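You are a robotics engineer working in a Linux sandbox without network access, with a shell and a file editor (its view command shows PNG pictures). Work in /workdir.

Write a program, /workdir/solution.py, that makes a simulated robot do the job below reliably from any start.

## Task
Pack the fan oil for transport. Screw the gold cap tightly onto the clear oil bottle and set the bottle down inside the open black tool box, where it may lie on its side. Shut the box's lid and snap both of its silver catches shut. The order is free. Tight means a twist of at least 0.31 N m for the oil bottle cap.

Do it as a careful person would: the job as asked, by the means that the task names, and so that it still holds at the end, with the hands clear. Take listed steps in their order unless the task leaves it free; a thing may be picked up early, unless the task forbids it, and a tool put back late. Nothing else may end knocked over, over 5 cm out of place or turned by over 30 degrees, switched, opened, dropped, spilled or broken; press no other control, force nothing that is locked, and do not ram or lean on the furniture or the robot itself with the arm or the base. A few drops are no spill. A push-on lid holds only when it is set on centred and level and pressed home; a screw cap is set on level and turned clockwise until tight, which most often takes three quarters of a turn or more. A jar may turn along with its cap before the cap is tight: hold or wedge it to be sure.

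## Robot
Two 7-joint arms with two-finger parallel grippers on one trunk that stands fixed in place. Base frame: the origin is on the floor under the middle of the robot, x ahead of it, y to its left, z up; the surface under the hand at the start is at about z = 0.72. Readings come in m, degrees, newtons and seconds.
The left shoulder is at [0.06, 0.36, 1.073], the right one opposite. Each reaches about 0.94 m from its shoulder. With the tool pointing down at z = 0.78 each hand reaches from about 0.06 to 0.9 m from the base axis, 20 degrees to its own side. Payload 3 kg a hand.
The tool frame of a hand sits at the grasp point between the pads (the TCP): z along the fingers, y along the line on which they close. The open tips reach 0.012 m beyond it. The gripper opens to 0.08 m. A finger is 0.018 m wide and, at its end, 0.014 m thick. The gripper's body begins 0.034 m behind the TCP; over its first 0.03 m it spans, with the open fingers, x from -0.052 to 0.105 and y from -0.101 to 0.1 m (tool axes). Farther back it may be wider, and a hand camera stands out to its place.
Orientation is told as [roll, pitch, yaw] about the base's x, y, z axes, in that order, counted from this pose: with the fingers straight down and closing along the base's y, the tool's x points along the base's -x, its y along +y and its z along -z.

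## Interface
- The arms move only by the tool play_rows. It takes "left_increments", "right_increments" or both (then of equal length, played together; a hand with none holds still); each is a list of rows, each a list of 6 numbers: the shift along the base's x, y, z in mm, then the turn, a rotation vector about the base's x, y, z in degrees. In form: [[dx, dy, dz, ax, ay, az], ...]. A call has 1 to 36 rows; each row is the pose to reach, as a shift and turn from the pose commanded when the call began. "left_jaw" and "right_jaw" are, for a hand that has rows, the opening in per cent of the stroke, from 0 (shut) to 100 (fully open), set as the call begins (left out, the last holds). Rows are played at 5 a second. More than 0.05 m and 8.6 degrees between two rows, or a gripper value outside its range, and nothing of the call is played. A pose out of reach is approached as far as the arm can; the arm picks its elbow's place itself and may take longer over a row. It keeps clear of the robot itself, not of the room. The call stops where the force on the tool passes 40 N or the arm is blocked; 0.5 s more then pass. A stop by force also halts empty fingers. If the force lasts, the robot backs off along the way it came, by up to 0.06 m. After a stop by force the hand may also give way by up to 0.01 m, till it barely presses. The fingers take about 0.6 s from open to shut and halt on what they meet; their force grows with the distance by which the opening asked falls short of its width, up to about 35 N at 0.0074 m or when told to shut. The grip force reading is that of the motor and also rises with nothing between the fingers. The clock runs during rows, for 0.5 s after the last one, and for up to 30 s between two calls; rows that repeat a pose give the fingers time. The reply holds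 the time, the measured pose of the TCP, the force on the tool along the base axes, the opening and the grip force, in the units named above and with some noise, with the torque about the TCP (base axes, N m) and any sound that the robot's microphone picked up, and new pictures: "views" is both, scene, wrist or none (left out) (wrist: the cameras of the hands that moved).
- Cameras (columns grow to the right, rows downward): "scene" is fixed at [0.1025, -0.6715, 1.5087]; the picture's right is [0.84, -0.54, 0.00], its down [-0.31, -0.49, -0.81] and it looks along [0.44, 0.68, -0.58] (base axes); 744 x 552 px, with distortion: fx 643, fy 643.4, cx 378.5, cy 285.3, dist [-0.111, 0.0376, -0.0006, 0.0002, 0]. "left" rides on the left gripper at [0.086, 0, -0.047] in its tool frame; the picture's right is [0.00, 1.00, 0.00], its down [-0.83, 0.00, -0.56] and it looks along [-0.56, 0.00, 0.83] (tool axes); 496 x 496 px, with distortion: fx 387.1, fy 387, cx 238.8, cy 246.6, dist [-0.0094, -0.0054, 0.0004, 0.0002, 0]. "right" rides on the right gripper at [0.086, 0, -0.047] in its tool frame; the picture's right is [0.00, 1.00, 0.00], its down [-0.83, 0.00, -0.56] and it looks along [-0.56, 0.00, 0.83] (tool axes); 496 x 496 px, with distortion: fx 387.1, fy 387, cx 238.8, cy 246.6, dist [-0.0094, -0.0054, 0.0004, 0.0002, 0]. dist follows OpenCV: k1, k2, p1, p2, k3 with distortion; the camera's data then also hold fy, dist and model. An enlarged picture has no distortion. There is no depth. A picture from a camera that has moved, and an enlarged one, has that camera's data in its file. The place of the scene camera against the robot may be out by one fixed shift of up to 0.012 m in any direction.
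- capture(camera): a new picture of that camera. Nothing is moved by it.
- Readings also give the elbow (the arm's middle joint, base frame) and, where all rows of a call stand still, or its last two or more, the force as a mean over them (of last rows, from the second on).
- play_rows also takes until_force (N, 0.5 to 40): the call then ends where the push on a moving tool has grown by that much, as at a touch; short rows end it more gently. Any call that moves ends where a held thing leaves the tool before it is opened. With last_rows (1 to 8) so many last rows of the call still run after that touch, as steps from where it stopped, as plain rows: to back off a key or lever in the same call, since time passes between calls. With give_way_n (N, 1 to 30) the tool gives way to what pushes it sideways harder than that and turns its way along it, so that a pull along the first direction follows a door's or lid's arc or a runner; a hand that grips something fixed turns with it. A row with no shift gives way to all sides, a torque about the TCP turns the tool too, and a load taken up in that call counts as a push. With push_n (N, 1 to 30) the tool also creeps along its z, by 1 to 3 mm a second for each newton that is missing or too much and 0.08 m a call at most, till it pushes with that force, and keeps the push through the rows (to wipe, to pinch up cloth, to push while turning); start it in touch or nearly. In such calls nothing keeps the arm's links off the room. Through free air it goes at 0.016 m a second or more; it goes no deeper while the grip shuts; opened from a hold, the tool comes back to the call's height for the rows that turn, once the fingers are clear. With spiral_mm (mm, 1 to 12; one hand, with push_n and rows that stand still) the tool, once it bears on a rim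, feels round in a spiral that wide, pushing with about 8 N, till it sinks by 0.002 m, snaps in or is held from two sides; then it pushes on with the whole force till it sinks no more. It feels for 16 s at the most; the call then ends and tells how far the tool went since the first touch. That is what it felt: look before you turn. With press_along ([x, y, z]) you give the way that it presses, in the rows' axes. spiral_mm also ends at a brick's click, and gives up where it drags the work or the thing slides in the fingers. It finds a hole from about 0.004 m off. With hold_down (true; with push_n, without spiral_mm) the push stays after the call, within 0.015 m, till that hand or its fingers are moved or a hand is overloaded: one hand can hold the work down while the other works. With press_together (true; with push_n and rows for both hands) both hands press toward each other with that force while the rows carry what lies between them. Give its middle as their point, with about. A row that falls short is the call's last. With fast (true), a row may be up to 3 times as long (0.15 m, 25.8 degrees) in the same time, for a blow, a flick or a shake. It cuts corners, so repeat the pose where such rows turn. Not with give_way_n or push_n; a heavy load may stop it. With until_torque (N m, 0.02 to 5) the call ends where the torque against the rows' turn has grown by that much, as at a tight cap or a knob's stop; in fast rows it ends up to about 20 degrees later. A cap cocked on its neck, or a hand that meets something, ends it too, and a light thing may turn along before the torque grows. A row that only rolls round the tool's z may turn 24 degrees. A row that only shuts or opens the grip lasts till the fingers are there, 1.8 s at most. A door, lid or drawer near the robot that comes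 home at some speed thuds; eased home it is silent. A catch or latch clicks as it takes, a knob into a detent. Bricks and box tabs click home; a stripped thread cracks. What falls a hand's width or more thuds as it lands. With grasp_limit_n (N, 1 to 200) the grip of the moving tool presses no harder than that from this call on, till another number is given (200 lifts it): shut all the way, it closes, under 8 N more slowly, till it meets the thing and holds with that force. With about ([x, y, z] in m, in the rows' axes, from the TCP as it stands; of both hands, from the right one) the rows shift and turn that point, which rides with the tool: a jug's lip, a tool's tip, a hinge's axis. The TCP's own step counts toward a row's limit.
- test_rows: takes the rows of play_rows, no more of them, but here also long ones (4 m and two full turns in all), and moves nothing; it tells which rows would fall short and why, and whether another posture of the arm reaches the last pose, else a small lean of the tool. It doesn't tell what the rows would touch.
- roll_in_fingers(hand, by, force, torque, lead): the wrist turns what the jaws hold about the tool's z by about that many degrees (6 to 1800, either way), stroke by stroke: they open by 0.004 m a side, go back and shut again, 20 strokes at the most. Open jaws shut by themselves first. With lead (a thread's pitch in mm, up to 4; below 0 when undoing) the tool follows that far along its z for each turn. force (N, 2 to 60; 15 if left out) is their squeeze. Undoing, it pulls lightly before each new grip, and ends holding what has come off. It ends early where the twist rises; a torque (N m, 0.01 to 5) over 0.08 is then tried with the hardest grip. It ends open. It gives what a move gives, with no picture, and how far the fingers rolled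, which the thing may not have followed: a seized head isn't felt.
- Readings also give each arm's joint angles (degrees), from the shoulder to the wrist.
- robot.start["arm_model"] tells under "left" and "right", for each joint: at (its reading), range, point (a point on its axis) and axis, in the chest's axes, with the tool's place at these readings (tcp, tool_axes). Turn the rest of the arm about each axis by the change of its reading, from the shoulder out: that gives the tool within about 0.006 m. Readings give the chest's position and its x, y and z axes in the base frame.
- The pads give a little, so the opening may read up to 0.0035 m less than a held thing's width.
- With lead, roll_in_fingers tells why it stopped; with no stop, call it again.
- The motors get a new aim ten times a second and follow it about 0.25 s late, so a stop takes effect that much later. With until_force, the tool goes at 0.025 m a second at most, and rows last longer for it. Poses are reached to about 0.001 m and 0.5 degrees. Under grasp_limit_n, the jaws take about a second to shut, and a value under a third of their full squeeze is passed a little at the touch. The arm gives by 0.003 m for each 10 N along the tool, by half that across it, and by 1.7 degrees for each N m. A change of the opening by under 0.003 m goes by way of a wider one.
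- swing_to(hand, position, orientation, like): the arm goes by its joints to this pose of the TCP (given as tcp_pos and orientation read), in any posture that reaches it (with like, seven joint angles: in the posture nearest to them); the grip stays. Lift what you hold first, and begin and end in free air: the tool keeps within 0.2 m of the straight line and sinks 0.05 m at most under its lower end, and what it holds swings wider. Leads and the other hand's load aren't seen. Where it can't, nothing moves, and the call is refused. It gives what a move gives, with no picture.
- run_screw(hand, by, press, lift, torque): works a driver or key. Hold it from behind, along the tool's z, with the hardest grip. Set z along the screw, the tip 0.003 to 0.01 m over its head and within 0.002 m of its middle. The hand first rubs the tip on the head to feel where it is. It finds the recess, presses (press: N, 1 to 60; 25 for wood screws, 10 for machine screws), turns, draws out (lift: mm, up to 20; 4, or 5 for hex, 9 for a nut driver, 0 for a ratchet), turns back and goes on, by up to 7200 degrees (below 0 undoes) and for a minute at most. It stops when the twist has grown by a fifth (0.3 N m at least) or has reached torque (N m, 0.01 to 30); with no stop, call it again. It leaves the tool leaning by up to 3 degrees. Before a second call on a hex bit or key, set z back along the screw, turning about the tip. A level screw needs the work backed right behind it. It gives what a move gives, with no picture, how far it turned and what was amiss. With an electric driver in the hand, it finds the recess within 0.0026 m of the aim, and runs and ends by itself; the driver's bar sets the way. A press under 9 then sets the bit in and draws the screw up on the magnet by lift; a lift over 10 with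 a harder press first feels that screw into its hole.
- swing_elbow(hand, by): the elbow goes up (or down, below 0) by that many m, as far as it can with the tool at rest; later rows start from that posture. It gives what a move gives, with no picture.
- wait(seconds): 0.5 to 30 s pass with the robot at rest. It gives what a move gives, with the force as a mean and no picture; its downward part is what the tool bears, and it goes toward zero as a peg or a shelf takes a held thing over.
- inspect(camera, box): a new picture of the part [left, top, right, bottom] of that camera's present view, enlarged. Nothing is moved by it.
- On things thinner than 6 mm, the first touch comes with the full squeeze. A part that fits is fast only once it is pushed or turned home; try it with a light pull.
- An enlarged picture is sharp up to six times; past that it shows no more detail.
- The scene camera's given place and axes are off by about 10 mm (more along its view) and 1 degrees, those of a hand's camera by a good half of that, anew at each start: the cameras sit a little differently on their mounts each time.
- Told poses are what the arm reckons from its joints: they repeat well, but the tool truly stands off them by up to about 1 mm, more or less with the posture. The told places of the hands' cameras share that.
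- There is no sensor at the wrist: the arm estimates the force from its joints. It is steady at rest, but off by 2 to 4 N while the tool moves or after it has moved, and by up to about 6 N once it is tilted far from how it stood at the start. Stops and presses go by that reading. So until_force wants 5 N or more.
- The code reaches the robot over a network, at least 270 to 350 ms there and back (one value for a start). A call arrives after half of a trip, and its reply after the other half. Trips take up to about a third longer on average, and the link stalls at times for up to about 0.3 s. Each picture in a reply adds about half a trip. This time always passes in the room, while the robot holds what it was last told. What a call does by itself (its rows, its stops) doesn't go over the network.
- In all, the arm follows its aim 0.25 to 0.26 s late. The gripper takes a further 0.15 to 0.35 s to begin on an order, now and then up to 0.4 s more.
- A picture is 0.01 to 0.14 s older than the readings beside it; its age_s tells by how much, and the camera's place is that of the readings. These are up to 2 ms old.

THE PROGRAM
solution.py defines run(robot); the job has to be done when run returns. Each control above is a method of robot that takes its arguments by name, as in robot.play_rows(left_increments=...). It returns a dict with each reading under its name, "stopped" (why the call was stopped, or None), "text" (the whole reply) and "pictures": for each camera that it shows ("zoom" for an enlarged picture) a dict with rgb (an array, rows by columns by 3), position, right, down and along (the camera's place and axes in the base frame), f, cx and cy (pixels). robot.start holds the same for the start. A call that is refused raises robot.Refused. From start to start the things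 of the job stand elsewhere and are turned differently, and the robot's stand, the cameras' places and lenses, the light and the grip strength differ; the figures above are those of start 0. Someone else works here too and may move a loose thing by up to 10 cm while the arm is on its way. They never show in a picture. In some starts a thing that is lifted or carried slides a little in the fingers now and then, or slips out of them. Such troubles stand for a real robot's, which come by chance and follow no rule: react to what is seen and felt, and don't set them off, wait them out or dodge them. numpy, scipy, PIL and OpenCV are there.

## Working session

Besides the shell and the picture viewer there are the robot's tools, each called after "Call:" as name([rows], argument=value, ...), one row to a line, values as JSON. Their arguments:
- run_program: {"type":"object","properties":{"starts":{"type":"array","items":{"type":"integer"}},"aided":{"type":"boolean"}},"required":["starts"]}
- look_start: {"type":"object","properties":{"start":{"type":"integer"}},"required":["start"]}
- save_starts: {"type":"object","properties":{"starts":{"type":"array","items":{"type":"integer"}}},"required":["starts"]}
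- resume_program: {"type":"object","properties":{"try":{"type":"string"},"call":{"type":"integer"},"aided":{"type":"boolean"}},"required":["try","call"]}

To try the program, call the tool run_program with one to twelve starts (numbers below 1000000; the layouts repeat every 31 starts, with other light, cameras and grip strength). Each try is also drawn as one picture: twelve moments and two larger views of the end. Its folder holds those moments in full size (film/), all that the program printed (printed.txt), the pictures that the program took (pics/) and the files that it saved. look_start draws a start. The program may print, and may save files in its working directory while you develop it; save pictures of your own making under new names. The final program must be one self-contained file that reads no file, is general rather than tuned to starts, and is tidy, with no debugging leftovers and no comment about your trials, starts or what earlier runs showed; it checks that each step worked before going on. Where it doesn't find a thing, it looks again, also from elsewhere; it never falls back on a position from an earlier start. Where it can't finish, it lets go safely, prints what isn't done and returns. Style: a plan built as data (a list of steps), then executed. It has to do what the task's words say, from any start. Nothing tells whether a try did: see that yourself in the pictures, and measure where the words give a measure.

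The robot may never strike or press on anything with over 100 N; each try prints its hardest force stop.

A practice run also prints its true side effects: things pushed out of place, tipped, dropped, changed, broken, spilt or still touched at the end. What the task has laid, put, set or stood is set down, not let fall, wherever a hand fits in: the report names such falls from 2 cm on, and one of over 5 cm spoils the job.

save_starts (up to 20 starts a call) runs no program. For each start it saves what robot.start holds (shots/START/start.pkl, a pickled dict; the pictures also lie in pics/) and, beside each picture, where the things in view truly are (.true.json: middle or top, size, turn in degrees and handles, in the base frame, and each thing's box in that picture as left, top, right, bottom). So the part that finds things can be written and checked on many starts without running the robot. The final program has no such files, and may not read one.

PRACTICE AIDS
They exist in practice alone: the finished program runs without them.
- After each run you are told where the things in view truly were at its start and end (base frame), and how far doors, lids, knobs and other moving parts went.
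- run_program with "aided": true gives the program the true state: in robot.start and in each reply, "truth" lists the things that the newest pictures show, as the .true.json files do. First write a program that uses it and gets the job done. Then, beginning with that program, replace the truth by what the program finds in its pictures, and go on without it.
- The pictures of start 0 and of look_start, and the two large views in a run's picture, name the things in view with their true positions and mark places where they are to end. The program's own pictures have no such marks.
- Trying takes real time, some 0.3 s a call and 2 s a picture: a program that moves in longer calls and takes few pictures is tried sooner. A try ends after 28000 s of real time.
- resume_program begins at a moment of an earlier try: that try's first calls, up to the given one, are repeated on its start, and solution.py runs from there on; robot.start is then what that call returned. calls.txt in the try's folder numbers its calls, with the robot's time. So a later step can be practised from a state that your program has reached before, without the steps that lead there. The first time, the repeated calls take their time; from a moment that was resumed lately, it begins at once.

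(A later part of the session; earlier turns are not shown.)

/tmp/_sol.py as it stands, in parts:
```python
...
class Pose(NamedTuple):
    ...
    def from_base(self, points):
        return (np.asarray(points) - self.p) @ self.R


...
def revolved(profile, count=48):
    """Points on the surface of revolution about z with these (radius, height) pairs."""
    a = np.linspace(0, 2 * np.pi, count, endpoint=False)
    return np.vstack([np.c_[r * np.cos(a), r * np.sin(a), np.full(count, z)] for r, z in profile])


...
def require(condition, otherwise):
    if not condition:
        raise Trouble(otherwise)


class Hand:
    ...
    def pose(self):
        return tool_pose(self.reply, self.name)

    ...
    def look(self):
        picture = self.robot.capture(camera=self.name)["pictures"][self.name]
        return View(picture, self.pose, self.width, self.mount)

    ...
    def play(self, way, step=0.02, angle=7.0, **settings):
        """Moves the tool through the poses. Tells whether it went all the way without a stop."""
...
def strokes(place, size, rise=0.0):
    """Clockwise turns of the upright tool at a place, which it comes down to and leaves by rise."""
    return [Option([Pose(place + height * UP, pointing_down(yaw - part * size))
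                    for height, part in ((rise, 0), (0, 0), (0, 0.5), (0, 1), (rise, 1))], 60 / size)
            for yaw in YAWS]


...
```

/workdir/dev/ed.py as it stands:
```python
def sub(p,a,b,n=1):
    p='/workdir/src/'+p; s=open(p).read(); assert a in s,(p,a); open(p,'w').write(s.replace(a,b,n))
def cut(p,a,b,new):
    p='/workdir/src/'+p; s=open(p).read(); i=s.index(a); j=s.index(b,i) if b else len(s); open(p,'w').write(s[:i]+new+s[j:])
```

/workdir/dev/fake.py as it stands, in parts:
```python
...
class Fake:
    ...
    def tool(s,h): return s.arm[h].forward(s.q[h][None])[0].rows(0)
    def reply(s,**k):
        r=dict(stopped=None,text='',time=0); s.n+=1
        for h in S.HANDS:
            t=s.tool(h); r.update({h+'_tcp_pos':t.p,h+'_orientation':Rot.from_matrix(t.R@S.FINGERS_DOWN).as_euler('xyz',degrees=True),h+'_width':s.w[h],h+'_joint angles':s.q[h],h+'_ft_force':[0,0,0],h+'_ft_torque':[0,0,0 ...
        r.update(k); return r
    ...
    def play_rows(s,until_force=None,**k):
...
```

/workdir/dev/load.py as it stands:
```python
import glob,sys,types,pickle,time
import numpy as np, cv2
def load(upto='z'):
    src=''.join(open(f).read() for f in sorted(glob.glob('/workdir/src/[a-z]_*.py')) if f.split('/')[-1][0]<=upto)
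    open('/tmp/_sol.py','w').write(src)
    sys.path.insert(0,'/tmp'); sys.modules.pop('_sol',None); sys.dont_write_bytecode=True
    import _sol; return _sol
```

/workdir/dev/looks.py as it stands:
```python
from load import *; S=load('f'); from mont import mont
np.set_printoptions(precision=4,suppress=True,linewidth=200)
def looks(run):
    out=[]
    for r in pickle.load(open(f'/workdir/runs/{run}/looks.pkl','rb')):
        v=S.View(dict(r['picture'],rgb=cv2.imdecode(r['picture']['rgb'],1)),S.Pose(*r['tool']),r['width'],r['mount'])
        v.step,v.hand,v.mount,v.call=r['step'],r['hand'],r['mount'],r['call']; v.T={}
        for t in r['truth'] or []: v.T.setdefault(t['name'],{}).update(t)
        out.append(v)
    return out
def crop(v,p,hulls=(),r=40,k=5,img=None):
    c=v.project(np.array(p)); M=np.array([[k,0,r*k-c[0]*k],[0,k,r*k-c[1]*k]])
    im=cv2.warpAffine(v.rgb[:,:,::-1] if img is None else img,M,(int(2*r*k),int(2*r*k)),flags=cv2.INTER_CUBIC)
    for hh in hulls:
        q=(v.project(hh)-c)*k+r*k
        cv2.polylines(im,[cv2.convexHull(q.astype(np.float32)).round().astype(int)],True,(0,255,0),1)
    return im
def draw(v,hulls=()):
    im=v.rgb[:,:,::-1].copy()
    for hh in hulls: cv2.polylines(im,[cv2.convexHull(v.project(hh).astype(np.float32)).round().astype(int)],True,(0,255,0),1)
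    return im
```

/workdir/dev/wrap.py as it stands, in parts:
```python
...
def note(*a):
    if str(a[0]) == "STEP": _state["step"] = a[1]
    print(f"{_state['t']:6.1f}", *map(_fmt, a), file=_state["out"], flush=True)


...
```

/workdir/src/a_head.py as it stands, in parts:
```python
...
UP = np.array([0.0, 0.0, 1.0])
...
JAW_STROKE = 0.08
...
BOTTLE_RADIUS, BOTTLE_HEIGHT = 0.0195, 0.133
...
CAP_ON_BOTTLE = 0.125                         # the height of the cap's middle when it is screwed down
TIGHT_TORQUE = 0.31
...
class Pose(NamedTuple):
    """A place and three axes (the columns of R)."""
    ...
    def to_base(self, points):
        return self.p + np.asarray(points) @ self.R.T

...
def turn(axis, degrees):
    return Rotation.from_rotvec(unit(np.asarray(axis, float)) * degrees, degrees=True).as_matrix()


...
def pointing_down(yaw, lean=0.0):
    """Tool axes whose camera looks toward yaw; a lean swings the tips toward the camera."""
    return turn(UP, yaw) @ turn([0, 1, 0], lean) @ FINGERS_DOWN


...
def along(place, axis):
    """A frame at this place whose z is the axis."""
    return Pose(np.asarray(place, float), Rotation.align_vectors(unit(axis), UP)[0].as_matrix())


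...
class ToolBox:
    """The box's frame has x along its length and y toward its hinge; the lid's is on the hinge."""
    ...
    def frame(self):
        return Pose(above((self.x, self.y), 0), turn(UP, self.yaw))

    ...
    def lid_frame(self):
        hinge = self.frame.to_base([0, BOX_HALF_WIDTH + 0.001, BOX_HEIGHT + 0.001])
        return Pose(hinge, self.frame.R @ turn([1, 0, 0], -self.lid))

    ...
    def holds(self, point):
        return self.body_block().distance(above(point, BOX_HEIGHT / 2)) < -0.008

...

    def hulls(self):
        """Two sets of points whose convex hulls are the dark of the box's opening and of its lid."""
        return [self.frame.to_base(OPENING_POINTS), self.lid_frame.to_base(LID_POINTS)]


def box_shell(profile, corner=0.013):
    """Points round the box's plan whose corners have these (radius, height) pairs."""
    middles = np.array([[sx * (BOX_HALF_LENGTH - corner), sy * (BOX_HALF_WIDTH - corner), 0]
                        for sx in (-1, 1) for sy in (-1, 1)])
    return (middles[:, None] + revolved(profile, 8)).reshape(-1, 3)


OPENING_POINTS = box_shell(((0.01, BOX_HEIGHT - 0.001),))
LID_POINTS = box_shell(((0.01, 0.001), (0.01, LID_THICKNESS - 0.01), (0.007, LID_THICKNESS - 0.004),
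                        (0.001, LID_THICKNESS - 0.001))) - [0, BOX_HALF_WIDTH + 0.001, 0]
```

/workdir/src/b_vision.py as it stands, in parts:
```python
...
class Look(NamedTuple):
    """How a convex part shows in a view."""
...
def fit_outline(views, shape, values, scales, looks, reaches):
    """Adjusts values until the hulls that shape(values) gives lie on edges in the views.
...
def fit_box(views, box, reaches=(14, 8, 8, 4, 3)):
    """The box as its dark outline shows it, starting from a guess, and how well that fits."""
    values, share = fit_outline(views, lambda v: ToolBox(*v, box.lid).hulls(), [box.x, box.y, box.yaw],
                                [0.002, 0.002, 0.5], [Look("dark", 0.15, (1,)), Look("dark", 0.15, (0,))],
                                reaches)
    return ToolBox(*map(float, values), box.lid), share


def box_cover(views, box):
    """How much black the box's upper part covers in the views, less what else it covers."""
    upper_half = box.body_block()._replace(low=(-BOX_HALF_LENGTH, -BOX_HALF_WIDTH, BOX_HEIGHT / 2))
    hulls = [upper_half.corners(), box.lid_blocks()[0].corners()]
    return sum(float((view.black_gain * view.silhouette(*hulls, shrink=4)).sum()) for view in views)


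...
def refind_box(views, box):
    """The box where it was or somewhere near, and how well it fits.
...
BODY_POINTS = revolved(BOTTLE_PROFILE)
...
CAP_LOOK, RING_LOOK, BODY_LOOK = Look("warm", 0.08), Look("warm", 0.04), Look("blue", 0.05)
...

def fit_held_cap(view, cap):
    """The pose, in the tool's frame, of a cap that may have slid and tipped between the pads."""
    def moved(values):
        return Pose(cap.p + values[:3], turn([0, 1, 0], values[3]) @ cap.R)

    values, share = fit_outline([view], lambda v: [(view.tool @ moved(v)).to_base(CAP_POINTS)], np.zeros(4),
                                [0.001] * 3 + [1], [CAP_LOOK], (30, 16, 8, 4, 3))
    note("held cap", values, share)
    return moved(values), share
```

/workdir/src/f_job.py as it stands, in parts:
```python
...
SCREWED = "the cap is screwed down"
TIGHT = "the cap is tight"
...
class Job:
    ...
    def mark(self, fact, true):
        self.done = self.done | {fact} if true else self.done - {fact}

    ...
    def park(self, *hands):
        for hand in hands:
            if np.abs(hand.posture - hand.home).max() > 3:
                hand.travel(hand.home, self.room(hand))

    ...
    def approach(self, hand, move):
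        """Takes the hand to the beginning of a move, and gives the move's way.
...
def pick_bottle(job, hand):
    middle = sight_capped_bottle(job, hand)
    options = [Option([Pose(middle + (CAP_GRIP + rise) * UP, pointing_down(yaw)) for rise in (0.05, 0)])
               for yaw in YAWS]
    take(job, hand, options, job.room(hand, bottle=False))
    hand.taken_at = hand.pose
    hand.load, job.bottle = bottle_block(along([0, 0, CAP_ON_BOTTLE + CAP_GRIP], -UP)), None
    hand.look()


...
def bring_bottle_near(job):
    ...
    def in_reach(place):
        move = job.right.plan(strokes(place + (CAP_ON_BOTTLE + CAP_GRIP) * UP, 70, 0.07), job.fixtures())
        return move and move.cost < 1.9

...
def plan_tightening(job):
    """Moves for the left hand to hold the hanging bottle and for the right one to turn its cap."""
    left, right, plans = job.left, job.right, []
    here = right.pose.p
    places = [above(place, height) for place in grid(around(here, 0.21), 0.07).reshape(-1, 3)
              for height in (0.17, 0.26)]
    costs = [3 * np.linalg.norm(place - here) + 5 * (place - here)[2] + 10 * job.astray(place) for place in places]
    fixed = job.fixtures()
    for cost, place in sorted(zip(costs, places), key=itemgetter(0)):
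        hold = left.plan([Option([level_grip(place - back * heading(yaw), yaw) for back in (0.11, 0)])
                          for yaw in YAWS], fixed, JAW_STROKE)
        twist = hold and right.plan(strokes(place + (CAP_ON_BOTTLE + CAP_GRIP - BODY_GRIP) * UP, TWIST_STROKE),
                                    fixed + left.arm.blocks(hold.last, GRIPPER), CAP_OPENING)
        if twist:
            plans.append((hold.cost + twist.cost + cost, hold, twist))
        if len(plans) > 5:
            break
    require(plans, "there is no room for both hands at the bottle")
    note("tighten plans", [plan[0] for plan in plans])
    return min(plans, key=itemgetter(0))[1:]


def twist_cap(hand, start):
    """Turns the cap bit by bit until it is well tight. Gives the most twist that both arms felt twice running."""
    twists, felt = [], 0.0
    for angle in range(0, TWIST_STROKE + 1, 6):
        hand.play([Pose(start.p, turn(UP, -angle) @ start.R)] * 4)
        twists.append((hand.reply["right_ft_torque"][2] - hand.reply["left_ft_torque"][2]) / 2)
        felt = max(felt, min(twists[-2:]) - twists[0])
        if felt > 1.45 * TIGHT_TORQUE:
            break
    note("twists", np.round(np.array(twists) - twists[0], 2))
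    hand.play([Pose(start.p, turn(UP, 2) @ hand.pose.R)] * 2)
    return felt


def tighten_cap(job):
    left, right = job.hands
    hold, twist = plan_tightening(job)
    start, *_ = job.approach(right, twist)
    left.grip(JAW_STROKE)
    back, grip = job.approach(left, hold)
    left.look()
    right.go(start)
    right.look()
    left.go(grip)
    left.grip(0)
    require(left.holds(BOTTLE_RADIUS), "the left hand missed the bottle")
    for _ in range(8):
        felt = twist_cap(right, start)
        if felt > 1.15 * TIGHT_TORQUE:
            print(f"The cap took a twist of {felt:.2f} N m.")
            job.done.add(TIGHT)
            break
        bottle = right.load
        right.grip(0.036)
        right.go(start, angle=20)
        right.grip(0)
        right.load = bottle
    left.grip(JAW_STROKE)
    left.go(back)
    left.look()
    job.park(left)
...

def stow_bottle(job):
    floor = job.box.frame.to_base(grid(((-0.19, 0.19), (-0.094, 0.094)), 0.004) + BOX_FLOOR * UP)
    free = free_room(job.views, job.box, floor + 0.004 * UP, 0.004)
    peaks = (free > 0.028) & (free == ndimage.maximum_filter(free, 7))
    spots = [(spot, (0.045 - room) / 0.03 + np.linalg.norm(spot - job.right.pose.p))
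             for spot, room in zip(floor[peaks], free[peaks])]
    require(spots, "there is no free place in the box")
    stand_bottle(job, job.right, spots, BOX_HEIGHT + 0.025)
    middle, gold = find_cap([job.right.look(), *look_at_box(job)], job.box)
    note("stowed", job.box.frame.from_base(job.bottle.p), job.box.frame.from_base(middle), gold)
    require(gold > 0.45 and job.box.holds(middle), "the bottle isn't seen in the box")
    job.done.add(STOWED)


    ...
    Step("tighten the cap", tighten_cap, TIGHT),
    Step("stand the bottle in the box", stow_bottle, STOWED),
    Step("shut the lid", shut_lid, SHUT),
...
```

Call:
resume_program(try="019_start1242", call=113, aided=true)

```text
start 1242: the program ran to its end; ended at 258 s after 45 calls; force stops 0; side effects: oil bottle is still touched; oil bottle/cap is still touched; picture: runs/020_start1242/film.png
truly, at the start (base frame, m): oil bottle middle [0.585, 0.072, 0.786], turned 58.0 degrees; tool box top [0.483, -0.215, 0.724], turned 97.0 degrees; tool box lid middle [0.31, -0.237, 0.938], turned to 105.0 degrees (shut 0.0, open 105.0); right tool box catch middle [0.596, -0.088, 0.828], turned to 60.1 degrees (shut 0.0, open 100.0); left tool box catch middle [0.624, -0.31, 0.828], turned to 60.1 degrees (shut 0.0, open 100.0)
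truly, at the end (base frame, m): oil bottle middle [0.586, 0.07, 0.888], turned 1.0 degrees; tool box top [0.483, -0.215, 0.724], turned 97.0 degrees; tool box lid middle [0.31, -0.237, 0.938], turned to 105.0 degrees (shut 0.0, open 105.0); right tool box catch middle [0.596, -0.088, 0.828], turned to 60.1 degrees (shut 0.0, open 100.0); left tool box catch middle [0.624, -0.31, 0.828], turned to 60.1 degrees (shut 0.0, open 100.0); oil bottle cap middle [0.587, 0.072, 0.946], turned 93.0 degrees; steel parts dish middle [0.73, 0.12, 0.733], turned -90.0 degrees; pliers middle [0.51, -0.132, 0.732], turned -83.0 degrees; spinner nut middle [0.75, 0.22, 0.733], turned -90.0 degrees; spanner middle [0.468, -0.136, 0.728], turned -83.0 degrees; tape measure middle [0.418, -0.143, 0.757], turned -83.0 degrees; tool box middle [0.484, -0.215, 0.781], turned 97.0 degrees; grease brush middle [0.684, 0.35, 0.724], turned -90.0 degrees; guard nut middle [0.77, 0.31, 0.728], turned -90.0 degrees; masking tape middle [0.497, -0.324, 0.736], turned -83.0 degrees; small oil cup middle [0.72, 0.45, 0.734], turned -90.0 degrees
truly, parts that move: tool box lid turns from 0 (shut) to 105 (open) degrees: 105 at the start, 105 to 105 on the way, 105 at the end; right tool box catch turns from 0 (shut) to 100 (open) degrees: 60.1 at the start, 60.1 to 60.1 on the way, 60.1 at the end; left tool box catch turns from 0 (shut) to 100 (open) degrees: 60.1 at the start, 60.1 to 60.1 on the way, 60.1 at the end; rim ring clip turns from 0 (shut) to 80 (open) degrees: 80 at the start, 80 to 80 on the way, 80 at the end
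grip 31.2 31.6
  0 rel   0 b   0  R -0.02 L -0.02 [ 1  0 -6] 
  3 rel   3 b   0  R 0.12 L -0.24 [ 1 -1 -5] 
  6 rel   6 b   0  R 0.32 L -0.32 [ 1 -1 -6] 
  9 rel   9 b   0  R 0.31 L -0.46 [ 1  0 -6] 
 12 rel  12 b   0  R 0.38 L -0.35 [ 1  0 -6] 
 15 rel  15 b   0  R 0.31 L -0.30 [ 0  0 -6] 
 18 rel  18 b   0  R 0.41 L -0.47 [ 1  1 -5] 
 21 rel  21 b   0  R 0.49 L -0.56 [ 1  1 -5] 
 24 rel  22 b   1  R 0.55 L -0.65 [ 3  0 -5] 
 27 rel  25 b   1  R 0.59 L -0.73 [ 4  0 -5] 
 30 rel  28 b   1  R 0.56 L -0.59 [ 1  0 -5] 
 33 rel  29 b   1  R 0.66 L -0.50 [ 0  0 -5] 
 36 rel  28 b   2  R 0.51 L -0.55 [ 2  1 -5] 
 42 rel  28 b   1  R 0.47 L -0.48 [ 1  3 -4] 
 48 rel  28 b   1  R 0.53 L -0.43 [ 2  1 -4] 
 54 rel  29 b   1  R 0.26 L -0.37 [ 0  1 -3] 
 60 rel  28 b   2  R 0.44 L -0.28 [ 1  2 -4] 
 66 rel  28 b   2  R 0.44 L -0.25 [ 0  0 -4] 
 72 rel  28 b   2  R 0.47 L -0.23 [ 2  0 -5] 
 79 rel  28 b   2  R 0.33 L -0.17 [ 2  0 -5] 
 84 rel  28 b   3  R 0.59 L -0.43 [ 3  0 -5] 
 90 rel  28 b   4  R 0.64 L -0.46 [ 3 -1 -4]
```

Call:
resume_program(try="019_start1252", call=104, aided=true)

```text
start 1252: the program ran to its end; ended at 241 s after 45 calls; force stops 0; side effects: oil bottle is still touched; oil bottle/cap is still touched; picture: runs/021_start1252/film.png
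truly, at the start (base frame, m): oil bottle middle [0.455, 0.194, 0.786], turned 174.0 degrees; tool box top [0.566, -0.095, 0.724], turned 175.0 degrees; tool box lid middle [0.55, -0.269, 0.938], turned to 105.0 degrees (shut 0.0, open 105.0); right tool box catch middle [0.467, 0.043, 0.828], turned to 60.1 degrees (shut 0.0, open 100.0); left tool box catch middle [0.69, 0.022, 0.828], turned to 60.1 degrees (shut 0.0, open 100.0); tape measure middle [0.481, -0.143, 0.757], turned -5.0 degrees; tool box middle [0.566, -0.094, 0.781], turned 175.0 degrees
truly, at the end (base frame, m): oil bottle middle [0.453, 0.192, 0.889], turned 90.0 degrees; tool box top [0.566, -0.095, 0.724], turned 175.0 degrees; tool box lid middle [0.55, -0.269, 0.938], turned to 105.0 degrees (shut 0.0, open 105.0); right tool box catch middle [0.467, 0.043, 0.828], turned to 60.1 degrees (shut 0.0, open 100.0); left tool box catch middle [0.69, 0.022, 0.828], turned to 60.1 degrees (shut 0.0, open 100.0); oil bottle cap middle [0.453, 0.192, 0.947], turned 34.0 degrees; pliers middle [0.491, -0.05, 0.732], turned -5.0 degrees; steel parts dish middle [0.73, 0.17, 0.733], turned -90.0 degrees; spanner middle [0.486, -0.093, 0.728], turned -5.0 degrees; tool box middle [0.566, -0.094, 0.781], turned 175.0 degrees; spinner nut middle [0.75, 0.27, 0.733], turned -90.0 degrees; grease brush middle [0.684, 0.4, 0.724], turned -90.0 degrees; tape measure middle [0.481, -0.143, 0.757], turned -5.0 degrees; guard nut middle [0.77, 0.36, 0.728], turned -90.0 degrees; masking tape middle [0.675, -0.105, 0.736], turned -5.0 degrees; small oil cup middle [0.72, 0.5, 0.734], turned -90.0 degrees
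truly, parts that move: tool box lid turns from 0 (shut) to 105 (open) degrees: 105 at the start, 105 to 105 on the way, 105 at the end; right tool box catch turns from 0 (shut) to 100 (open) degrees: 60.1 at the start, 60.1 to 60.1 on the way, 60.1 at the end; left tool box catch turns from 0 (shut) to 100 (open) degrees: 60.1 at the start, 60.1 to 60.1 on the way, 60.1 at the end; rim ring clip turns from 0 (shut) to 80 (open) degrees: 80 at the start, 80 to 80 on the way, 80 at the end
grip 42.7 43.1
  0 rel   0 b   0  R -0.11 L -0.11 [1 1 1] 
  3 rel   2 b   0  R 0.01 L -0.26 [1 1 0] 
  6 rel   5 b   0  R 0.09 L -0.15 [0 0 0] 
  9 rel   8 b   0  R 0.19 L -0.27 [1 0 0] 
 12 rel  10 b   1  R 0.20 L -0.42 [ 2  1 -1] 
 15 rel  13 b   1  R 0.20 L -0.51 [ 2  1 -1] 
 18 rel  16 b   1  R 0.32 L -0.66 [2 2 0] 
 21 rel  19 b   1  R 0.46 L -0.68 [ 2  1 -1] 
 24 rel  22 b   1  R 0.50 L -0.68 [ 1  2 -1] 
 27 rel  25 b   1  R 0.48 L -0.62 [1 2 0] 
 30 rel  28 b   1  R 0.46 L -0.77 [2 2 0] 
 33 rel  28 b   1  R 0.40 L -0.77 [2 3 0] 
 36 rel  28 b   1  R 0.40 L -0.72 [4 3 1] 
 42 rel  28 b   1  R 0.45 L -0.92 [4 3 0] 
 48 rel  28 b   1  R 0.47 L -0.70 [4 3 1] 
 54 rel  28 b   1  R 0.54 L -0.78 [4 4 1] 
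 60 rel  28 b   2  R 0.60 L -0.87 [4 2 1] 
 66 rel  28 b   1  R 0.44 L -0.63 [3 2 1] 
 72 rel  28 b   1  R 0.32 L -0.63 [4 1 2] 
 78 rel  28 b   2  R 0.69 L -0.95 [3 1 0] 
 84 rel  28 b   2  R 0.58 L -0.86 [4 1 0] 
 90 rel  28 b   1  R 0.55 L -0.78 [ 2 -1  0]
```

```bash
cd /workdir && for r in 1256 1262 1269; do grep -A8 "STEP tighten" runs/019_start$r/out.txt | grep -E "look" | sed -n 2p | cut -c1-60; done; cat > solution.py <<'E'
import numpy as np
def run(robot):
    def rel():
        T={t["name"]:t for t in robot.capture(camera="right").get("truth") or []}
        return T["oil bottle cap"]["yaw"],T["oil bottle"]["yaw"]
    c0,b0=rel(); y0=robot.start["right_orientation"][2]
    r=robot.start; out=[]
    print("grip",r["left_grasp_force"],r["right_grasp_force"])
    for i in range(19):
        a=0 if i==0 else 6
        r=robot.play_rows(right_increments=[[0,0,0,0,0,-a]]*4)
        c,b=rel()
        out.append("%.0f:%.0f/%.0f %.2f %.2f"%((y0-r["right_orientation"][2]+9)%360-9,((c0-b0)-(c-b)+9)%360-9,(b0-b+9)%360-9,r["right_ft_torque"][2],r["left_ft_torque"][2])+str(r.get("heard") or ""))
    print(" | ".join(out))
E
```

```text
 222.1   look 27 call 118 r [0.4623 0.1891 0.9532] 0.0241 bo
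 195.6   look 22 call 104 r [0.6077 0.0409 0.9522] 0.0239 bo
 204.6   look 22 call 110 r [0.5469 0.0344 0.9524] 0.0239 bo
```

Call:
resume_program(try="019_start1256", call=120, aided=true)

```text
start 1256: the program ran to its end; ended at 266 s after 39 calls; force stops 0; side effects: oil bottle is still touched; oil bottle/cap is still touched; picture: runs/022_start1256/film.png
truly, at the start (base frame, m): oil bottle middle [0.487, 0.408, 0.786], turned 66.0 degrees; tool box top [0.521, -0.186, 0.724], turned 74.0 degrees; tool box lid middle [0.353, -0.139, 0.938], turned to 105.0 degrees (shut 0.0, open 105.0); right tool box catch middle [0.675, -0.113, 0.828], turned to 60.1 degrees (shut 0.0, open 100.0); left tool box catch middle [0.614, -0.328, 0.828], turned to 60.1 degrees (shut 0.0, open 100.0)
truly, at the end (base frame, m): oil bottle middle [0.462, 0.189, 0.889], turned 149.0 degrees; tool box top [0.521, -0.186, 0.724], turned 74.0 degrees; tool box lid middle [0.353, -0.139, 0.938], turned to 105.0 degrees (shut 0.0, open 105.0); right tool box catch middle [0.675, -0.113, 0.828], turned to 60.1 degrees (shut 0.0, open 100.0); left tool box catch middle [0.614, -0.328, 0.828], turned to 60.1 degrees (shut 0.0, open 100.0); oil bottle cap middle [0.463, 0.19, 0.947], turned -52.0 degrees; tape measure middle [0.489, -0.094, 0.757], turned -106.0 degrees; grease brush middle [0.684, 0.35, 0.724], turned -90.0 degrees; steel parts dish middle [0.73, 0.12, 0.733], turned -90.0 degrees; spinner nut middle [0.75, 0.22, 0.733], turned -90.0 degrees; spanner middle [0.538, -0.108, 0.728], turned -106.0 degrees; pliers middle [0.578, -0.12, 0.732], turned -106.0 degrees; guard nut middle [0.77, 0.31, 0.728], turned -90.0 degrees; small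 oil cup middle [0.72, 0.45, 0.734], turned -90.0 degrees; tool box middle [0.522, -0.186, 0.781], turned 74.0 degrees
truly, parts that move: tool box lid turns from 0 (shut) to 105 (open) degrees: 105 at the start, 105 to 105 on the way, 105 at the end; right tool box catch turns from 0 (shut) to 100 (open) degrees: 60.1 at the start, 60.1 to 60.1 on the way, 60.1 at the end; left tool box catch turns from 0 (shut) to 100 (open) degrees: 60.1 at the start, 60.1 to 60.1 on the way, 60.1 at the end; rim ring clip turns from 0 (shut) to 80 (open) degrees: 80 at the start, 80 to 80 on the way, 80 at the end
grip 28.3 28.0
0:0/0 0.11 -0.39 | 6:6/0 0.10 -0.55 | 12:11/1 0.26 -0.58 | 18:17/1 0.40 -0.74 | 24:18/1 0.35 -0.71 | 30:18/1 0.29 -0.73 | 36:19/1 0.29 -0.74 | 42:20/5 0.37 -0.85 | 48:22/9 0.40 -0.88 | 54:26/11 0.23 -0.60 | 60:28/15 0.62 -1.01 | 66:27/15 0.46 -0.85 | 72:27/15 0.52 -0.90 | 78:27/15 0.36 -0.80 | 84:27/15 0.32 -0.72 | 89:28/15 0.59 -0.88 | 96:27/15 0.45 -0.81 | 102:27/15 0.31 -0.71 | 108:27/15 0.42 -0.79
```

Call:
resume_program(try="019_start1262", call=106, aided=true)

```text
start 1262: the program ran to its end; ended at 241 s after 39 calls; force stops 0; side effects: oil bottle is still touched; oil bottle/cap is still touched; picture: runs/023_start1262/film.png
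truly, at the start (base frame, m): oil bottle middle [0.608, 0.041, 0.786], turned -41.0 degrees; tool box top [0.729, -0.237, 0.724], turned -105.0 degrees; tool box lid middle [0.897, -0.284, 0.938], turned to 105.0 degrees (shut 0.0, open 105.0); right tool box catch middle [0.576, -0.311, 0.828], turned to 60.1 degrees (shut 0.0, open 100.0); left tool box catch middle [0.635, -0.095, 0.828], turned to 60.1 degrees (shut 0.0, open 100.0)
truly, at the end (base frame, m): oil bottle middle [0.607, 0.042, 0.89], turned -104.0 degrees; tool box top [0.729, -0.237, 0.724], turned -105.0 degrees; tool box lid middle [0.897, -0.284, 0.938], turned to 105.0 degrees (shut 0.0, open 105.0); left tool box catch middle [0.635, -0.095, 0.828], turned to 60.1 degrees (shut 0.0, open 100.0); oil bottle cap middle [0.608, 0.042, 0.948], turned 42.0 degrees; masking tape middle [0.758, -0.131, 0.736], turned 75.0 degrees; tool box middle [0.728, -0.237, 0.781], turned -105.0 degrees; right table drawer middle [0.762, -0.148, 0.611], slid to 0.0 (shut 0.0, open 0.3); steel parts dish middle [0.93, 0.17, 0.733], turned -90.0 degrees; pliers middle [0.672, -0.303, 0.732], turned 74.0 degrees; spanner middle [0.712, -0.315, 0.728], turned 74.0 degrees; left table drawer middle [0.762, 0.307, 0.611], slid to 0.0 (shut 0.0, open 0.3); tape measure middle [0.761, -0.329, 0.757], turned 74.0 degrees; spinner nut middle [0.95, 0.27, 0.733], turned -90.0 degrees
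truly, parts that move: tool box lid turns from 0 (shut) to 105 (open) degrees: 105 at the start, 105 to 105 on the way, 105 at the end; right tool box catch turns from 0 (shut) to 100 (open) degrees: 60.1 at the start, 60.1 to 60.1 on the way, 60.1 at the end; left tool box catch turns from 0 (shut) to 100 (open) degrees: 60.1 at the start, 60.1 to 60.1 on the way, 60.1 at the end; left table drawer slides from 0 (shut) to 300 (open) mm: 0 at the start, 0 to 0 on the way, 0 at the end; rim ring clip turns from 0 (shut) to 80 (open) degrees: 80 at the start, 80 to 80 on the way, 80 at the end; right table drawer slides from 0 (shut) to 300 (open) mm: 0 at the start, 0 to 0 on the way, 0 at the end
grip 31.5 32.1
0:0/0 -0.09 -0.04 | 6:6/0 0.13 -0.19 | 12:12/0 0.32 -0.36 | 18:18/0 0.48 -0.48 | 24:22/1 0.43 -0.54 | 30:21/6 0.36 -0.50 | 36:22/6 0.52 -0.57 | 42:23/6 0.43 -0.52 | 48:23/7 0.53 -0.63 | 54:28/7 0.60 -0.55 | 60:29/7 0.55 -0.64 | 66:29/7 0.60 -0.53 | 72:28/7 0.43 -0.41 | 78:29/7 0.65 -0.50 | 84:28/11 0.55 -0.48 | 90:28/11 0.48 -0.64 | 96:29/10 0.38 -0.60 | 102:29/10 0.49 -0.51 | 108:28/11 0.41 -0.68
```

```bash
cd /workdir/dev && cp -r ../src src_v2 && python3 - <<'E'
from ed import *
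# twist rule
cut('f_job.py','def twist_cap','def stow_bottle','''def twist_cap(hand, start):
    """Turns the cap bit by bit, taking new grips as needed, and yields the twist that the two arms feel."""
    for stroke in range(6):
        if stroke:
            bottle = hand.load
            hand.grip(0.036)
            hand.go(start, angle=20)
            hand.grip(0)
            hand.load = bottle
        readings = []
        for angle in range(0, TWIST_STROKE + 1, 6):
            hand.play([Pose(start.p, turn(UP, -angle) @ start.R)] * 4)
            readings.append((hand.reply["right_ft_torque"][2] - hand.reply["left_ft_torque"][2]) / 2)
            yield readings[-1] - readings[0]


def tighten_cap(job):
    """Twists on well past the first reading over the mark, since one reading may be the arm's own friction."""
    left, right = job.hands
    hold, twist = plan_tightening(job)
    start, *_ = job.approach(right, twist)
    right.go(start)
    check_bottle_hangs(job, right)
    left.grip(JAW_STROKE)
    back, grip = job.approach(left, hold)
    left.go(grip)
    left.grip(0)
    require(left.holds(BOTTLE_RADIUS), "the left hand missed the bottle")
    twists = []
    for felt in twist_cap(right, start):
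        twists.append(felt)
        hard = [value for value in twists if value > TIGHT_TORQUE]
        if len(hard) >= 10 or min(twists[-2:]) > 2.2 * TIGHT_TORQUE:
            print(f"The cap took a twist of {np.median(hard):.2f} N m.")
            job.done.add(TIGHT)
            break
    note("twists", np.round(twists, 2))
    right.play([Pose(start.p, turn(UP, 2) @ right.pose.R)] * 2)
    left.grip(JAW_STROKE)
    left.go(back)
    note(left.look() and "")
    job.park(left)
    require(TIGHT in job.done, "the cap doesn't get tight")


''')
# one hull for the shut box
cut('a_head.py','    def hulls(self):','def box_shell','''    def hulls(self):
        """Sets of points whose convex hulls are the dark of the box's opening and of its lid."""
        hulls = [self.frame.to_base(OPENING_POINTS), self.lid_frame.to_base(LID_POINTS)]
        return hulls if self.lid else [np.vstack(hulls)]


''')
cut('b_vision.py','    values, share = fit_outline(views, lambda v: ToolBox(*v, box.lid)','    return ToolBox(*map','''    looks = [Look("dark", 0.15, (1,)), Look("dark", 0.15, (0,))] if box.lid else [Look("dark", 0.15)]
    values, share = fit_outline(views, lambda v: ToolBox(*v, box.lid).hulls(), [box.x, box.y, box.yaw],
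                                [0.002, 0.002, 0.5], looks, reaches)
''')
cut('b_vision.py','def fit_held_cap',None,'''def shows_bottle(view, bottle):
    """Whether the bottle's body shows at this pose, or has slid a little from it."""
    share = max(fit_outline([view], lambda v: [bottle.to_base(BODY_POINTS + v)], -slide * UP, [0.001] * 3,
                            [BODY_LOOK], (16, 8, 4, 3))[1] for slide in (0, 0.01))
    note("shows bottle", share)
    return share > 0.35


''')
# deeper grip for the bottle
sub('f_job.py',"Pose(middle + (CAP_GRIP + rise) * UP, pointing_down(yaw)) for rise in (0.05, 0)])\n               for yaw in YAWS]","Pose(middle + rise * UP, pointing_down(yaw)) for rise in (0.055, 0)]) for yaw in YAWS]")
sub('f_job.py',"along([0, 0, CAP_ON_BOTTLE + CAP_GRIP], -UP)), None\n    hand.look()\n",'''along(CAP_ON_BOTTLE * UP, -UP)), None


def check_bottle_hangs(job, hand):
    view = hand.look()
    job.mark(SCREWED, shows_bottle(view, view.tool @ hand.load.frame))
    require(SCREWED in job.done, "the bottle didn't come along with its cap")
''')
sub('f_job.py',"strokes(place + (CAP_ON_BOTTLE + CAP_GRIP) * UP, 70, 0.07)","strokes(place + CAP_ON_BOTTLE * UP, 70, 0.075)")
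sub('f_job.py',"(CAP_ON_BOTTLE + CAP_GRIP - BODY_GRIP)","(CAP_ON_BOTTLE - BODY_GRIP)")
E
cat > t_hang.py <<'E'
from looks import *
import glob,os
sh=[]; S.note=lambda *a:sh.append(a[1])
for d in sorted(glob.glob('/workdir/runs/01[6789]*_start*')):
    a=looks(os.path.basename(d)); out=[]
    for v in a:
        if 0.02<v.width<0.027 and v.step.startswith(('tighten','stand the','bring')) and v.tool.p[2]<1.2:
            S.shows_bottle(v,v.tool@S.along([0,0,0.1305],-S.UP)); out.append('%s%.2f'%(v.step[0],sh[-1]))
        if v.step.startswith(('set the cap')):
            S.shows_bottle(v,v.tool@S.along([0,0,0.1305],-S.UP)); out.append('(%.2f)'%(sh[-1]))
    print(os.path.basename(d),*out)
E
python3 t_hang.py; cat t_refind.py
```

```text
016_start0 (0.44) (0.44) (0.45) b0.75 b0.73 b0.77 t0.71 s0.85
016_start1 (0.43) (0.48) (0.44) t0.75
016_start3 (0.48) (0.30) (0.44) b0.84 b0.84 b0.84 t0.84 s0.88
016_start4 (0.52) (0.56) (0.55) t0.85 s0.87
016_start6 (0.46) (0.43) (0.43) b0.81 b0.72 b0.76
016_start7 (0.43) (0.48) (0.47) t0.87 s0.89
017_start1 (0.44) (0.44) (0.42) t0.73 s0.80
017_start10 (0.49) (0.41) (0.53) b0.76 b0.81 t0.87 s0.83
017_start14 (0.49) (0.45) (0.47) t0.75 s0.87
017_start19 (0.43) (0.45) (0.46) t0.82 s0.87
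017_start27 (0.51) (0.45) (0.46) t0.87 s0.86
017_start6 (0.46) (0.40) (0.43) b0.77 b0.77 t0.90 s0.88
018_start1002 (0.46) (0.45) (0.46) b0.81 b0.79 t0.83 s0.70
018_start1003 (0.52) (0.49) (0.43) t0.87 s0.90
018_start1012 (0.47) (0.41) (0.47) b0.77 b0.78 t0.88 s0.88
018_start1013 (0.41) (0.42) (0.42) t0.81 s0.87
018_start1014 (0.48) (0.44)
018_start1020 (0.49) (0.50) (0.47) t0.88 s0.85
018_start1021 (0.50) (0.45) (0.45) t0.87 s0.86
018_start1022 (0.44) (0.50) (0.47) t0.83 s0.90
019_start1242 (0.44) (0.43) (0.43) t0.88 s0.82
019_start1245 (0.42) (0.47) (0.44) t0.85 s0.83
019_start1248 (0.43) (0.52) (0.41) b0.85 b0.86 t0.84 s0.85
019_start1249 (0.44) (0.47) (0.43) t0.88 s0.84
019_start1252 (0.42) (0.46) (0.46) t0.90 s0.90
019_start1253 (0.52) (0.47) (0.48) t0.85 s0.85
019_start1255 (0.49) (0.45) (0.47) t0.84 s0.87
019_start1256 (0.41) (0.44) (0.43) b0.75 b0.72 t0.84 s0.78
019_start1257 (0.45) (0.42) (0.45) t0.82 s0.81
019_start1262 (0.49) (0.47) (0.44) t0.84 s0.83
019_start1269 (0.50) (0.45) (0.50) t0.81 s0.87
019_start1270 (0.53) (0.42) (0.45) t0.91 s0.89
from looks import *
from layouts import L
from dataclasses import replace
rng=np.random.default_rng(0)
for r in ('016_start4','016_start7','016_start0','015_start24'):
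    A=[v for v in looks(r) if v.step=='shut the lid']; b=L[int(r.split('t')[-1])]['tool box']; c=b.get('top',b.get('centre'))
    for V,lid in ((A[:2],105),(A[-2:],0)):
        T=S.ToolBox(c[0],c[1],b['yaw'],lid); out=[]
        for k in range(4):
            a=rng.uniform(0,6.3); g=T.moved(0.1*np.cos(a),0.1*np.sin(a),rng.uniform(-15,15)) if k else T
            t=time.time(); f,sh=S.refind_box(V,g); out.append(f"{1000*np.hypot(f.x-T.x,f.y-T.y):.0f}mm {f.yaw-T.yaw:.1f} {sh:.2f}")
        print(r,lid,out,'wrong lid %.2f'%S.refind_box(V,replace(T,lid=105-lid))[1],'%.1fs'%((time.time()-t)/2))
```

```bash
cd /workdir/dev && python3 - <<'E'
from ed import *
cut('b_vision.py','def shows_bottle',None,'''def shows_bottle(view, bottle):
    """Whether the bottle's body shows at this pose, or has slid a little from it."""
    shift, share = fit_outline([view], lambda v: [bottle.to_base(BODY_POINTS + v)], np.zeros(3), [0.001] * 3,
                               [BODY_LOOK], (30, 16, 8, 4, 3))
    note("shows bottle", share, shift)
    return share > 0.5 and np.linalg.norm(shift) < 0.025


''')
E
sed -i "s/sh.append(a\[1\])/sh.append(a[1]*(np.linalg.norm(a[2])<0.025))/" t_hang.py; python3 t_hang.py | tr ' ' '\n' | grep -v start | sed -E 's/^[a-z]/T /; s/^\((.*)\)/F \1/' | sort | awk '{if(!($1 in mn))mn[$1]=$2; mx[$1]=$2} END{for(k in mn)print k,mn[k],mx[k]}'
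cat > t_lidstate.py <<'E'
from looks import *
from dataclasses import replace
import glob,os
for pre in sys.argv[1:]:
  for d in sorted(glob.glob(f'/workdir/runs/{pre}*_start*')):
    a=looks(os.path.basename(d)); out=[]
    b=[v.T['tool box'] for v in a if 'centre' in v.T.get('tool box',{})][0]; c=b['centre']
    for step,lid in (('stand the bottle in the box',105),('shut the lid',0)):
        V=[v for v in a if v.step==step][-2:]
        if not V: continue
        T=S.ToolBox(c[0],c[1],b['yaw'],lid); f,sh=S.refind_box(V,T); w,sw=S.refind_box(V,replace(T,lid=105-lid))
        out.append(f"| {np.round(1000*T.frame.from_base(f.frame.p)[:2]).astype(int)} {f.yaw-T.yaw:.1f} {sh:.2f} {sw:.2f} cover {S.box_cover(V,f):.0f} {S.box_cover(V,w):.0f}")
    print(os.path.basename(d),*out,flush=True)
E
(python3 t_lidstate.py 019 > /tmp/l1.txt & python3 t_lidstate.py 017 018 > /tmp/l2.txt; wait); cat /tmp/l[12].txt
```

```text
F 0.34 0.52
T 0.68 0.91
019_start1242 | [1 1] 0.2 0.66 0.24 cover 6684 2389 | [0 1] 0.1 0.85 0.18 cover 1545 1226
019_start1245 | [-1  1] 0.1 0.72 0.48 cover 5517 2400 | [-2 -1] 0.1 0.72 0.18 cover 610 -1315
019_start1248 | [1 1] 0.2 0.80 0.31 cover 3557 2830 | [0 0] 0.2 0.74 0.12 cover 878 -780
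019_start1249 | [1 2] -0.5 0.77 0.34 cover 4598 1761 | [-1  3] -0.4 0.69 0.20 cover 411 -1415
019_start1252 | [-1  1] -0.6 0.56 0.42 cover 5466 2222 | [-1  3] -0.2 0.51 0.24 cover 18 -1347
019_start1253 | [0 1] 0.4 0.73 0.29 cover 5761 4247 | [1 1] 0.7 0.57 0.16 cover 800 -612
019_start1255 | [-2  3] 0.3 0.58 0.20 cover 6657 2834 | [-1 -1] 0.4 0.49 0.16 cover 826 -310
019_start1256 | [0 1] 0.3 0.69 0.27 cover 7449 3230 | [1 1] 0.4 0.71 0.20 cover 1103 651
019_start1257 | [0 2] 0.1 0.69 0.24 cover 3699 1719 | [-1 -1] 0.1 0.51 0.13 cover 1182 -558
019_start1262 | [1 3] -0.5 0.56 0.27 cover 5771 2816 | [0 0] -0.3 0.54 0.21 cover 1341 -730
019_start1269 | [0 3] 0.4 0.56 0.19 cover 5944 2670 | [-3 -1] 0.5 0.47 0.16 cover 946 -1183
019_start1270 | [0 3] 0.1 0.61 0.26 cover 5425 2542 | [0 1] 0.3 0.75 0.18 cover 328 -1484
017_start1 | [-1  3] 0.1 0.57 0.24 cover 1710 469 | [-5  0] 0.1 0.60 0.16 cover 1350 -879
017_start10 | [0 2] 0.3 0.64 0.25 cover 6305 2134 | [1 3] 0.5 0.55 0.20 cover 762 -537
017_start14 | [-1  1] -0.6 0.56 0.17 cover 5049 2280 | [-1 -2] -0.3 0.54 0.16 cover 1130 -783
017_start19 | [1 1] 0.1 0.69 0.22 cover 6734 2619 | [0 1] 0.2 0.80 0.19 cover 2092 1800
017_start27 | [0 0] 0.5 0.72 0.34 cover 4410 2608 | [1 1] 0.3 0.59 0.16 cover 825 -1488
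017_start6 | [0 1] -0.1 0.69 0.34 cover 5494 1902 | [0 3] 0.0 0.67 0.17 cover 678 -748
018_start1002 | [-1  0] 0.1 0.67 0.31 cover 6888 4774 | [-2  1] 0.4 0.57 0.19 cover 864 -164
018_start1003 | [1 3] 0.1 0.69 0.41 cover 4057 1728 | [0 0] 0.0 0.68 0.12 cover 252 -1629
018_start1012 | [0 2] 0.6 0.70 0.24 cover 5405 2330 | [1 2] 0.2 0.50 0.15 cover 778 -753
018_start1013 | [2 2] -0.0 0.63 0.26 cover 3831 1454 | [ 1 -1] 0.1 0.65 0.16 cover 549 -1584
018_start1014
018_start1020 | [0 2] 0.6 0.73 0.25 cover 5304 2197 | [0 0] 0.3 0.56 0.20 cover 382 -1759
018_start1021 | [-1  2] 0.4 0.65 0.24 cover 4823 2265 | [-9  9] 2.7 0.71 0.14 cover 713 -1117
018_start1022 | [1 2] 0.3 0.62 0.24 cover 5235 2387 | [-8  3] 0.3 0.28 0.58 cover 2342 5753
```

```bash
cd /workdir/dev && python3 - <<'E'
from ed import *
sub('b_vision.py',"return share > 0.5 and np.linalg.norm(shift) < 0.025","return share > 0.55 and np.linalg.norm(shift) < 0.025")
E
cat > t_shape.py <<'E'
from looks import *
import glob,os
data=[]
for d in sorted(glob.glob(f'/workdir/runs/019*_start*')):
    a=looks(os.path.basename(d))
    b=[v.T['tool box'] for v in a if 'centre' in v.T.get('tool box',{})][0]; c=b['centre']
    data+=[(a[:10],S.ToolBox(c[0],c[1],b['yaw'],105))]
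    for step,lid in (('stand the bottle in the box',105),('shut the lid',0)):
        data.append(([v for v in a if v.step==step][-2:],S.ToolBox(c[0],c[1],b['yaw'],lid)))
for name,c,ins,tp,th in (('old',0.013,0.003,0,0.056),('r22',0.022,0.003,0,0.056),('r22 i1',0.022,0.001,0,0.056),('r22 i1 t3',0.022,0.001,0.003,0.056),('r22 i0 t4',0.022,0.0,0.004,0.056),('r22 i1 t5',0.022,0.001,0.005,0.056),('r22 i1 t3 h54',0.022,0.001,0.003,0.054)):
    r=c-ins; n=8 if name=='old' else 16
    def shell(profile):
        m=np.array([[sx*(0.2-c),sy*(0.105-c),0] for sx in(-1,1) for sy in(-1,1)]); return (m[:,None]+S.revolved(profile,n)).reshape(-1,3)
    S.OPENING_POINTS=shell(((r,0.122),)); S.LID_POINTS=shell(((r,0.001),(r-tp,th-0.01),(r-tp-0.003,th-0.004),(r-tp-0.009,th-0.001)))-[0,0.106,0]
    R=[]
    for V,T in data:
        f,sh=S.fit_box(V,T); R.append([*1000*T.frame.from_base(f.frame.p)[:2],f.yaw-T.yaw,sh])
    R=np.array(R).reshape(-1,3,4)
    print(name,'mean',R.mean(0).round(2).tolist(),'sd',R[...,:2].std(0).round(1).tolist(),'min',R[...,3].min(0).round(2))
E
python3 t_shape.py
```

```text
old mean [[0.12, 1.61, -0.13, 0.43], [0.04, 1.64, 0.04, 0.66], [-0.64, 0.53, 0.16, 0.63]] sd [[4.5, 4.0], [0.8, 0.8], [1.1, 1.3]] min [0.3  0.54 0.47]
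r22 mean [[0.6, 1.56, -0.14, 0.43], [0.04, 1.63, 0.04, 0.63], [-0.32, 0.65, 0.22, 0.65]] sd [[3.9, 4.0], [0.8, 0.8], [1.2, 1.2]] min [0.3  0.52 0.46]
r22 i1 mean [[0.84, 3.58, -0.06, 0.44], [0.64, 3.99, 0.05, 0.65], [-2.1, 0.24, 0.38, 0.47]] sd [[4.4, 3.7], [2.1, 0.8], [1.9, 3.1]] min [0.33 0.52 0.33]
r22 i1 t3 mean [[0.79, 3.38, -0.02, 0.44], [0.61, 3.94, 0.08, 0.65], [-0.07, 0.9, 0.14, 0.67]] sd [[4.5, 3.6], [2.1, 0.8], [1.0, 0.8]] min [0.31 0.53 0.5 ]
r22 i0 t4 mean [[0.94, 4.4, -0.03, 0.44], [1.08, 5.06, 0.08, 0.61], [0.04, 0.86, 0.14, 0.67]] sd [[4.5, 3.5], [2.9, 0.8], [0.8, 0.8]] min [0.3  0.53 0.51]
r22 i1 t5 mean [[0.41, 3.35, -0.12, 0.45], [0.7, 3.88, 0.08, 0.67], [0.34, 1.37, 0.04, 0.53]] sd [[4.4, 3.5], [1.9, 0.9], [2.3, 1.9]] min [0.3  0.55 0.43]
r22 i1 t3 h54 mean [[0.81, 3.46, -0.02, 0.44], [0.73, 3.89, 0.08, 0.66], [0.1, 1.22, 0.12, 0.64]] sd [[4.5, 3.6], [1.9, 0.9], [1.3, 1.3]] min [0.3  0.54 0.47]
```

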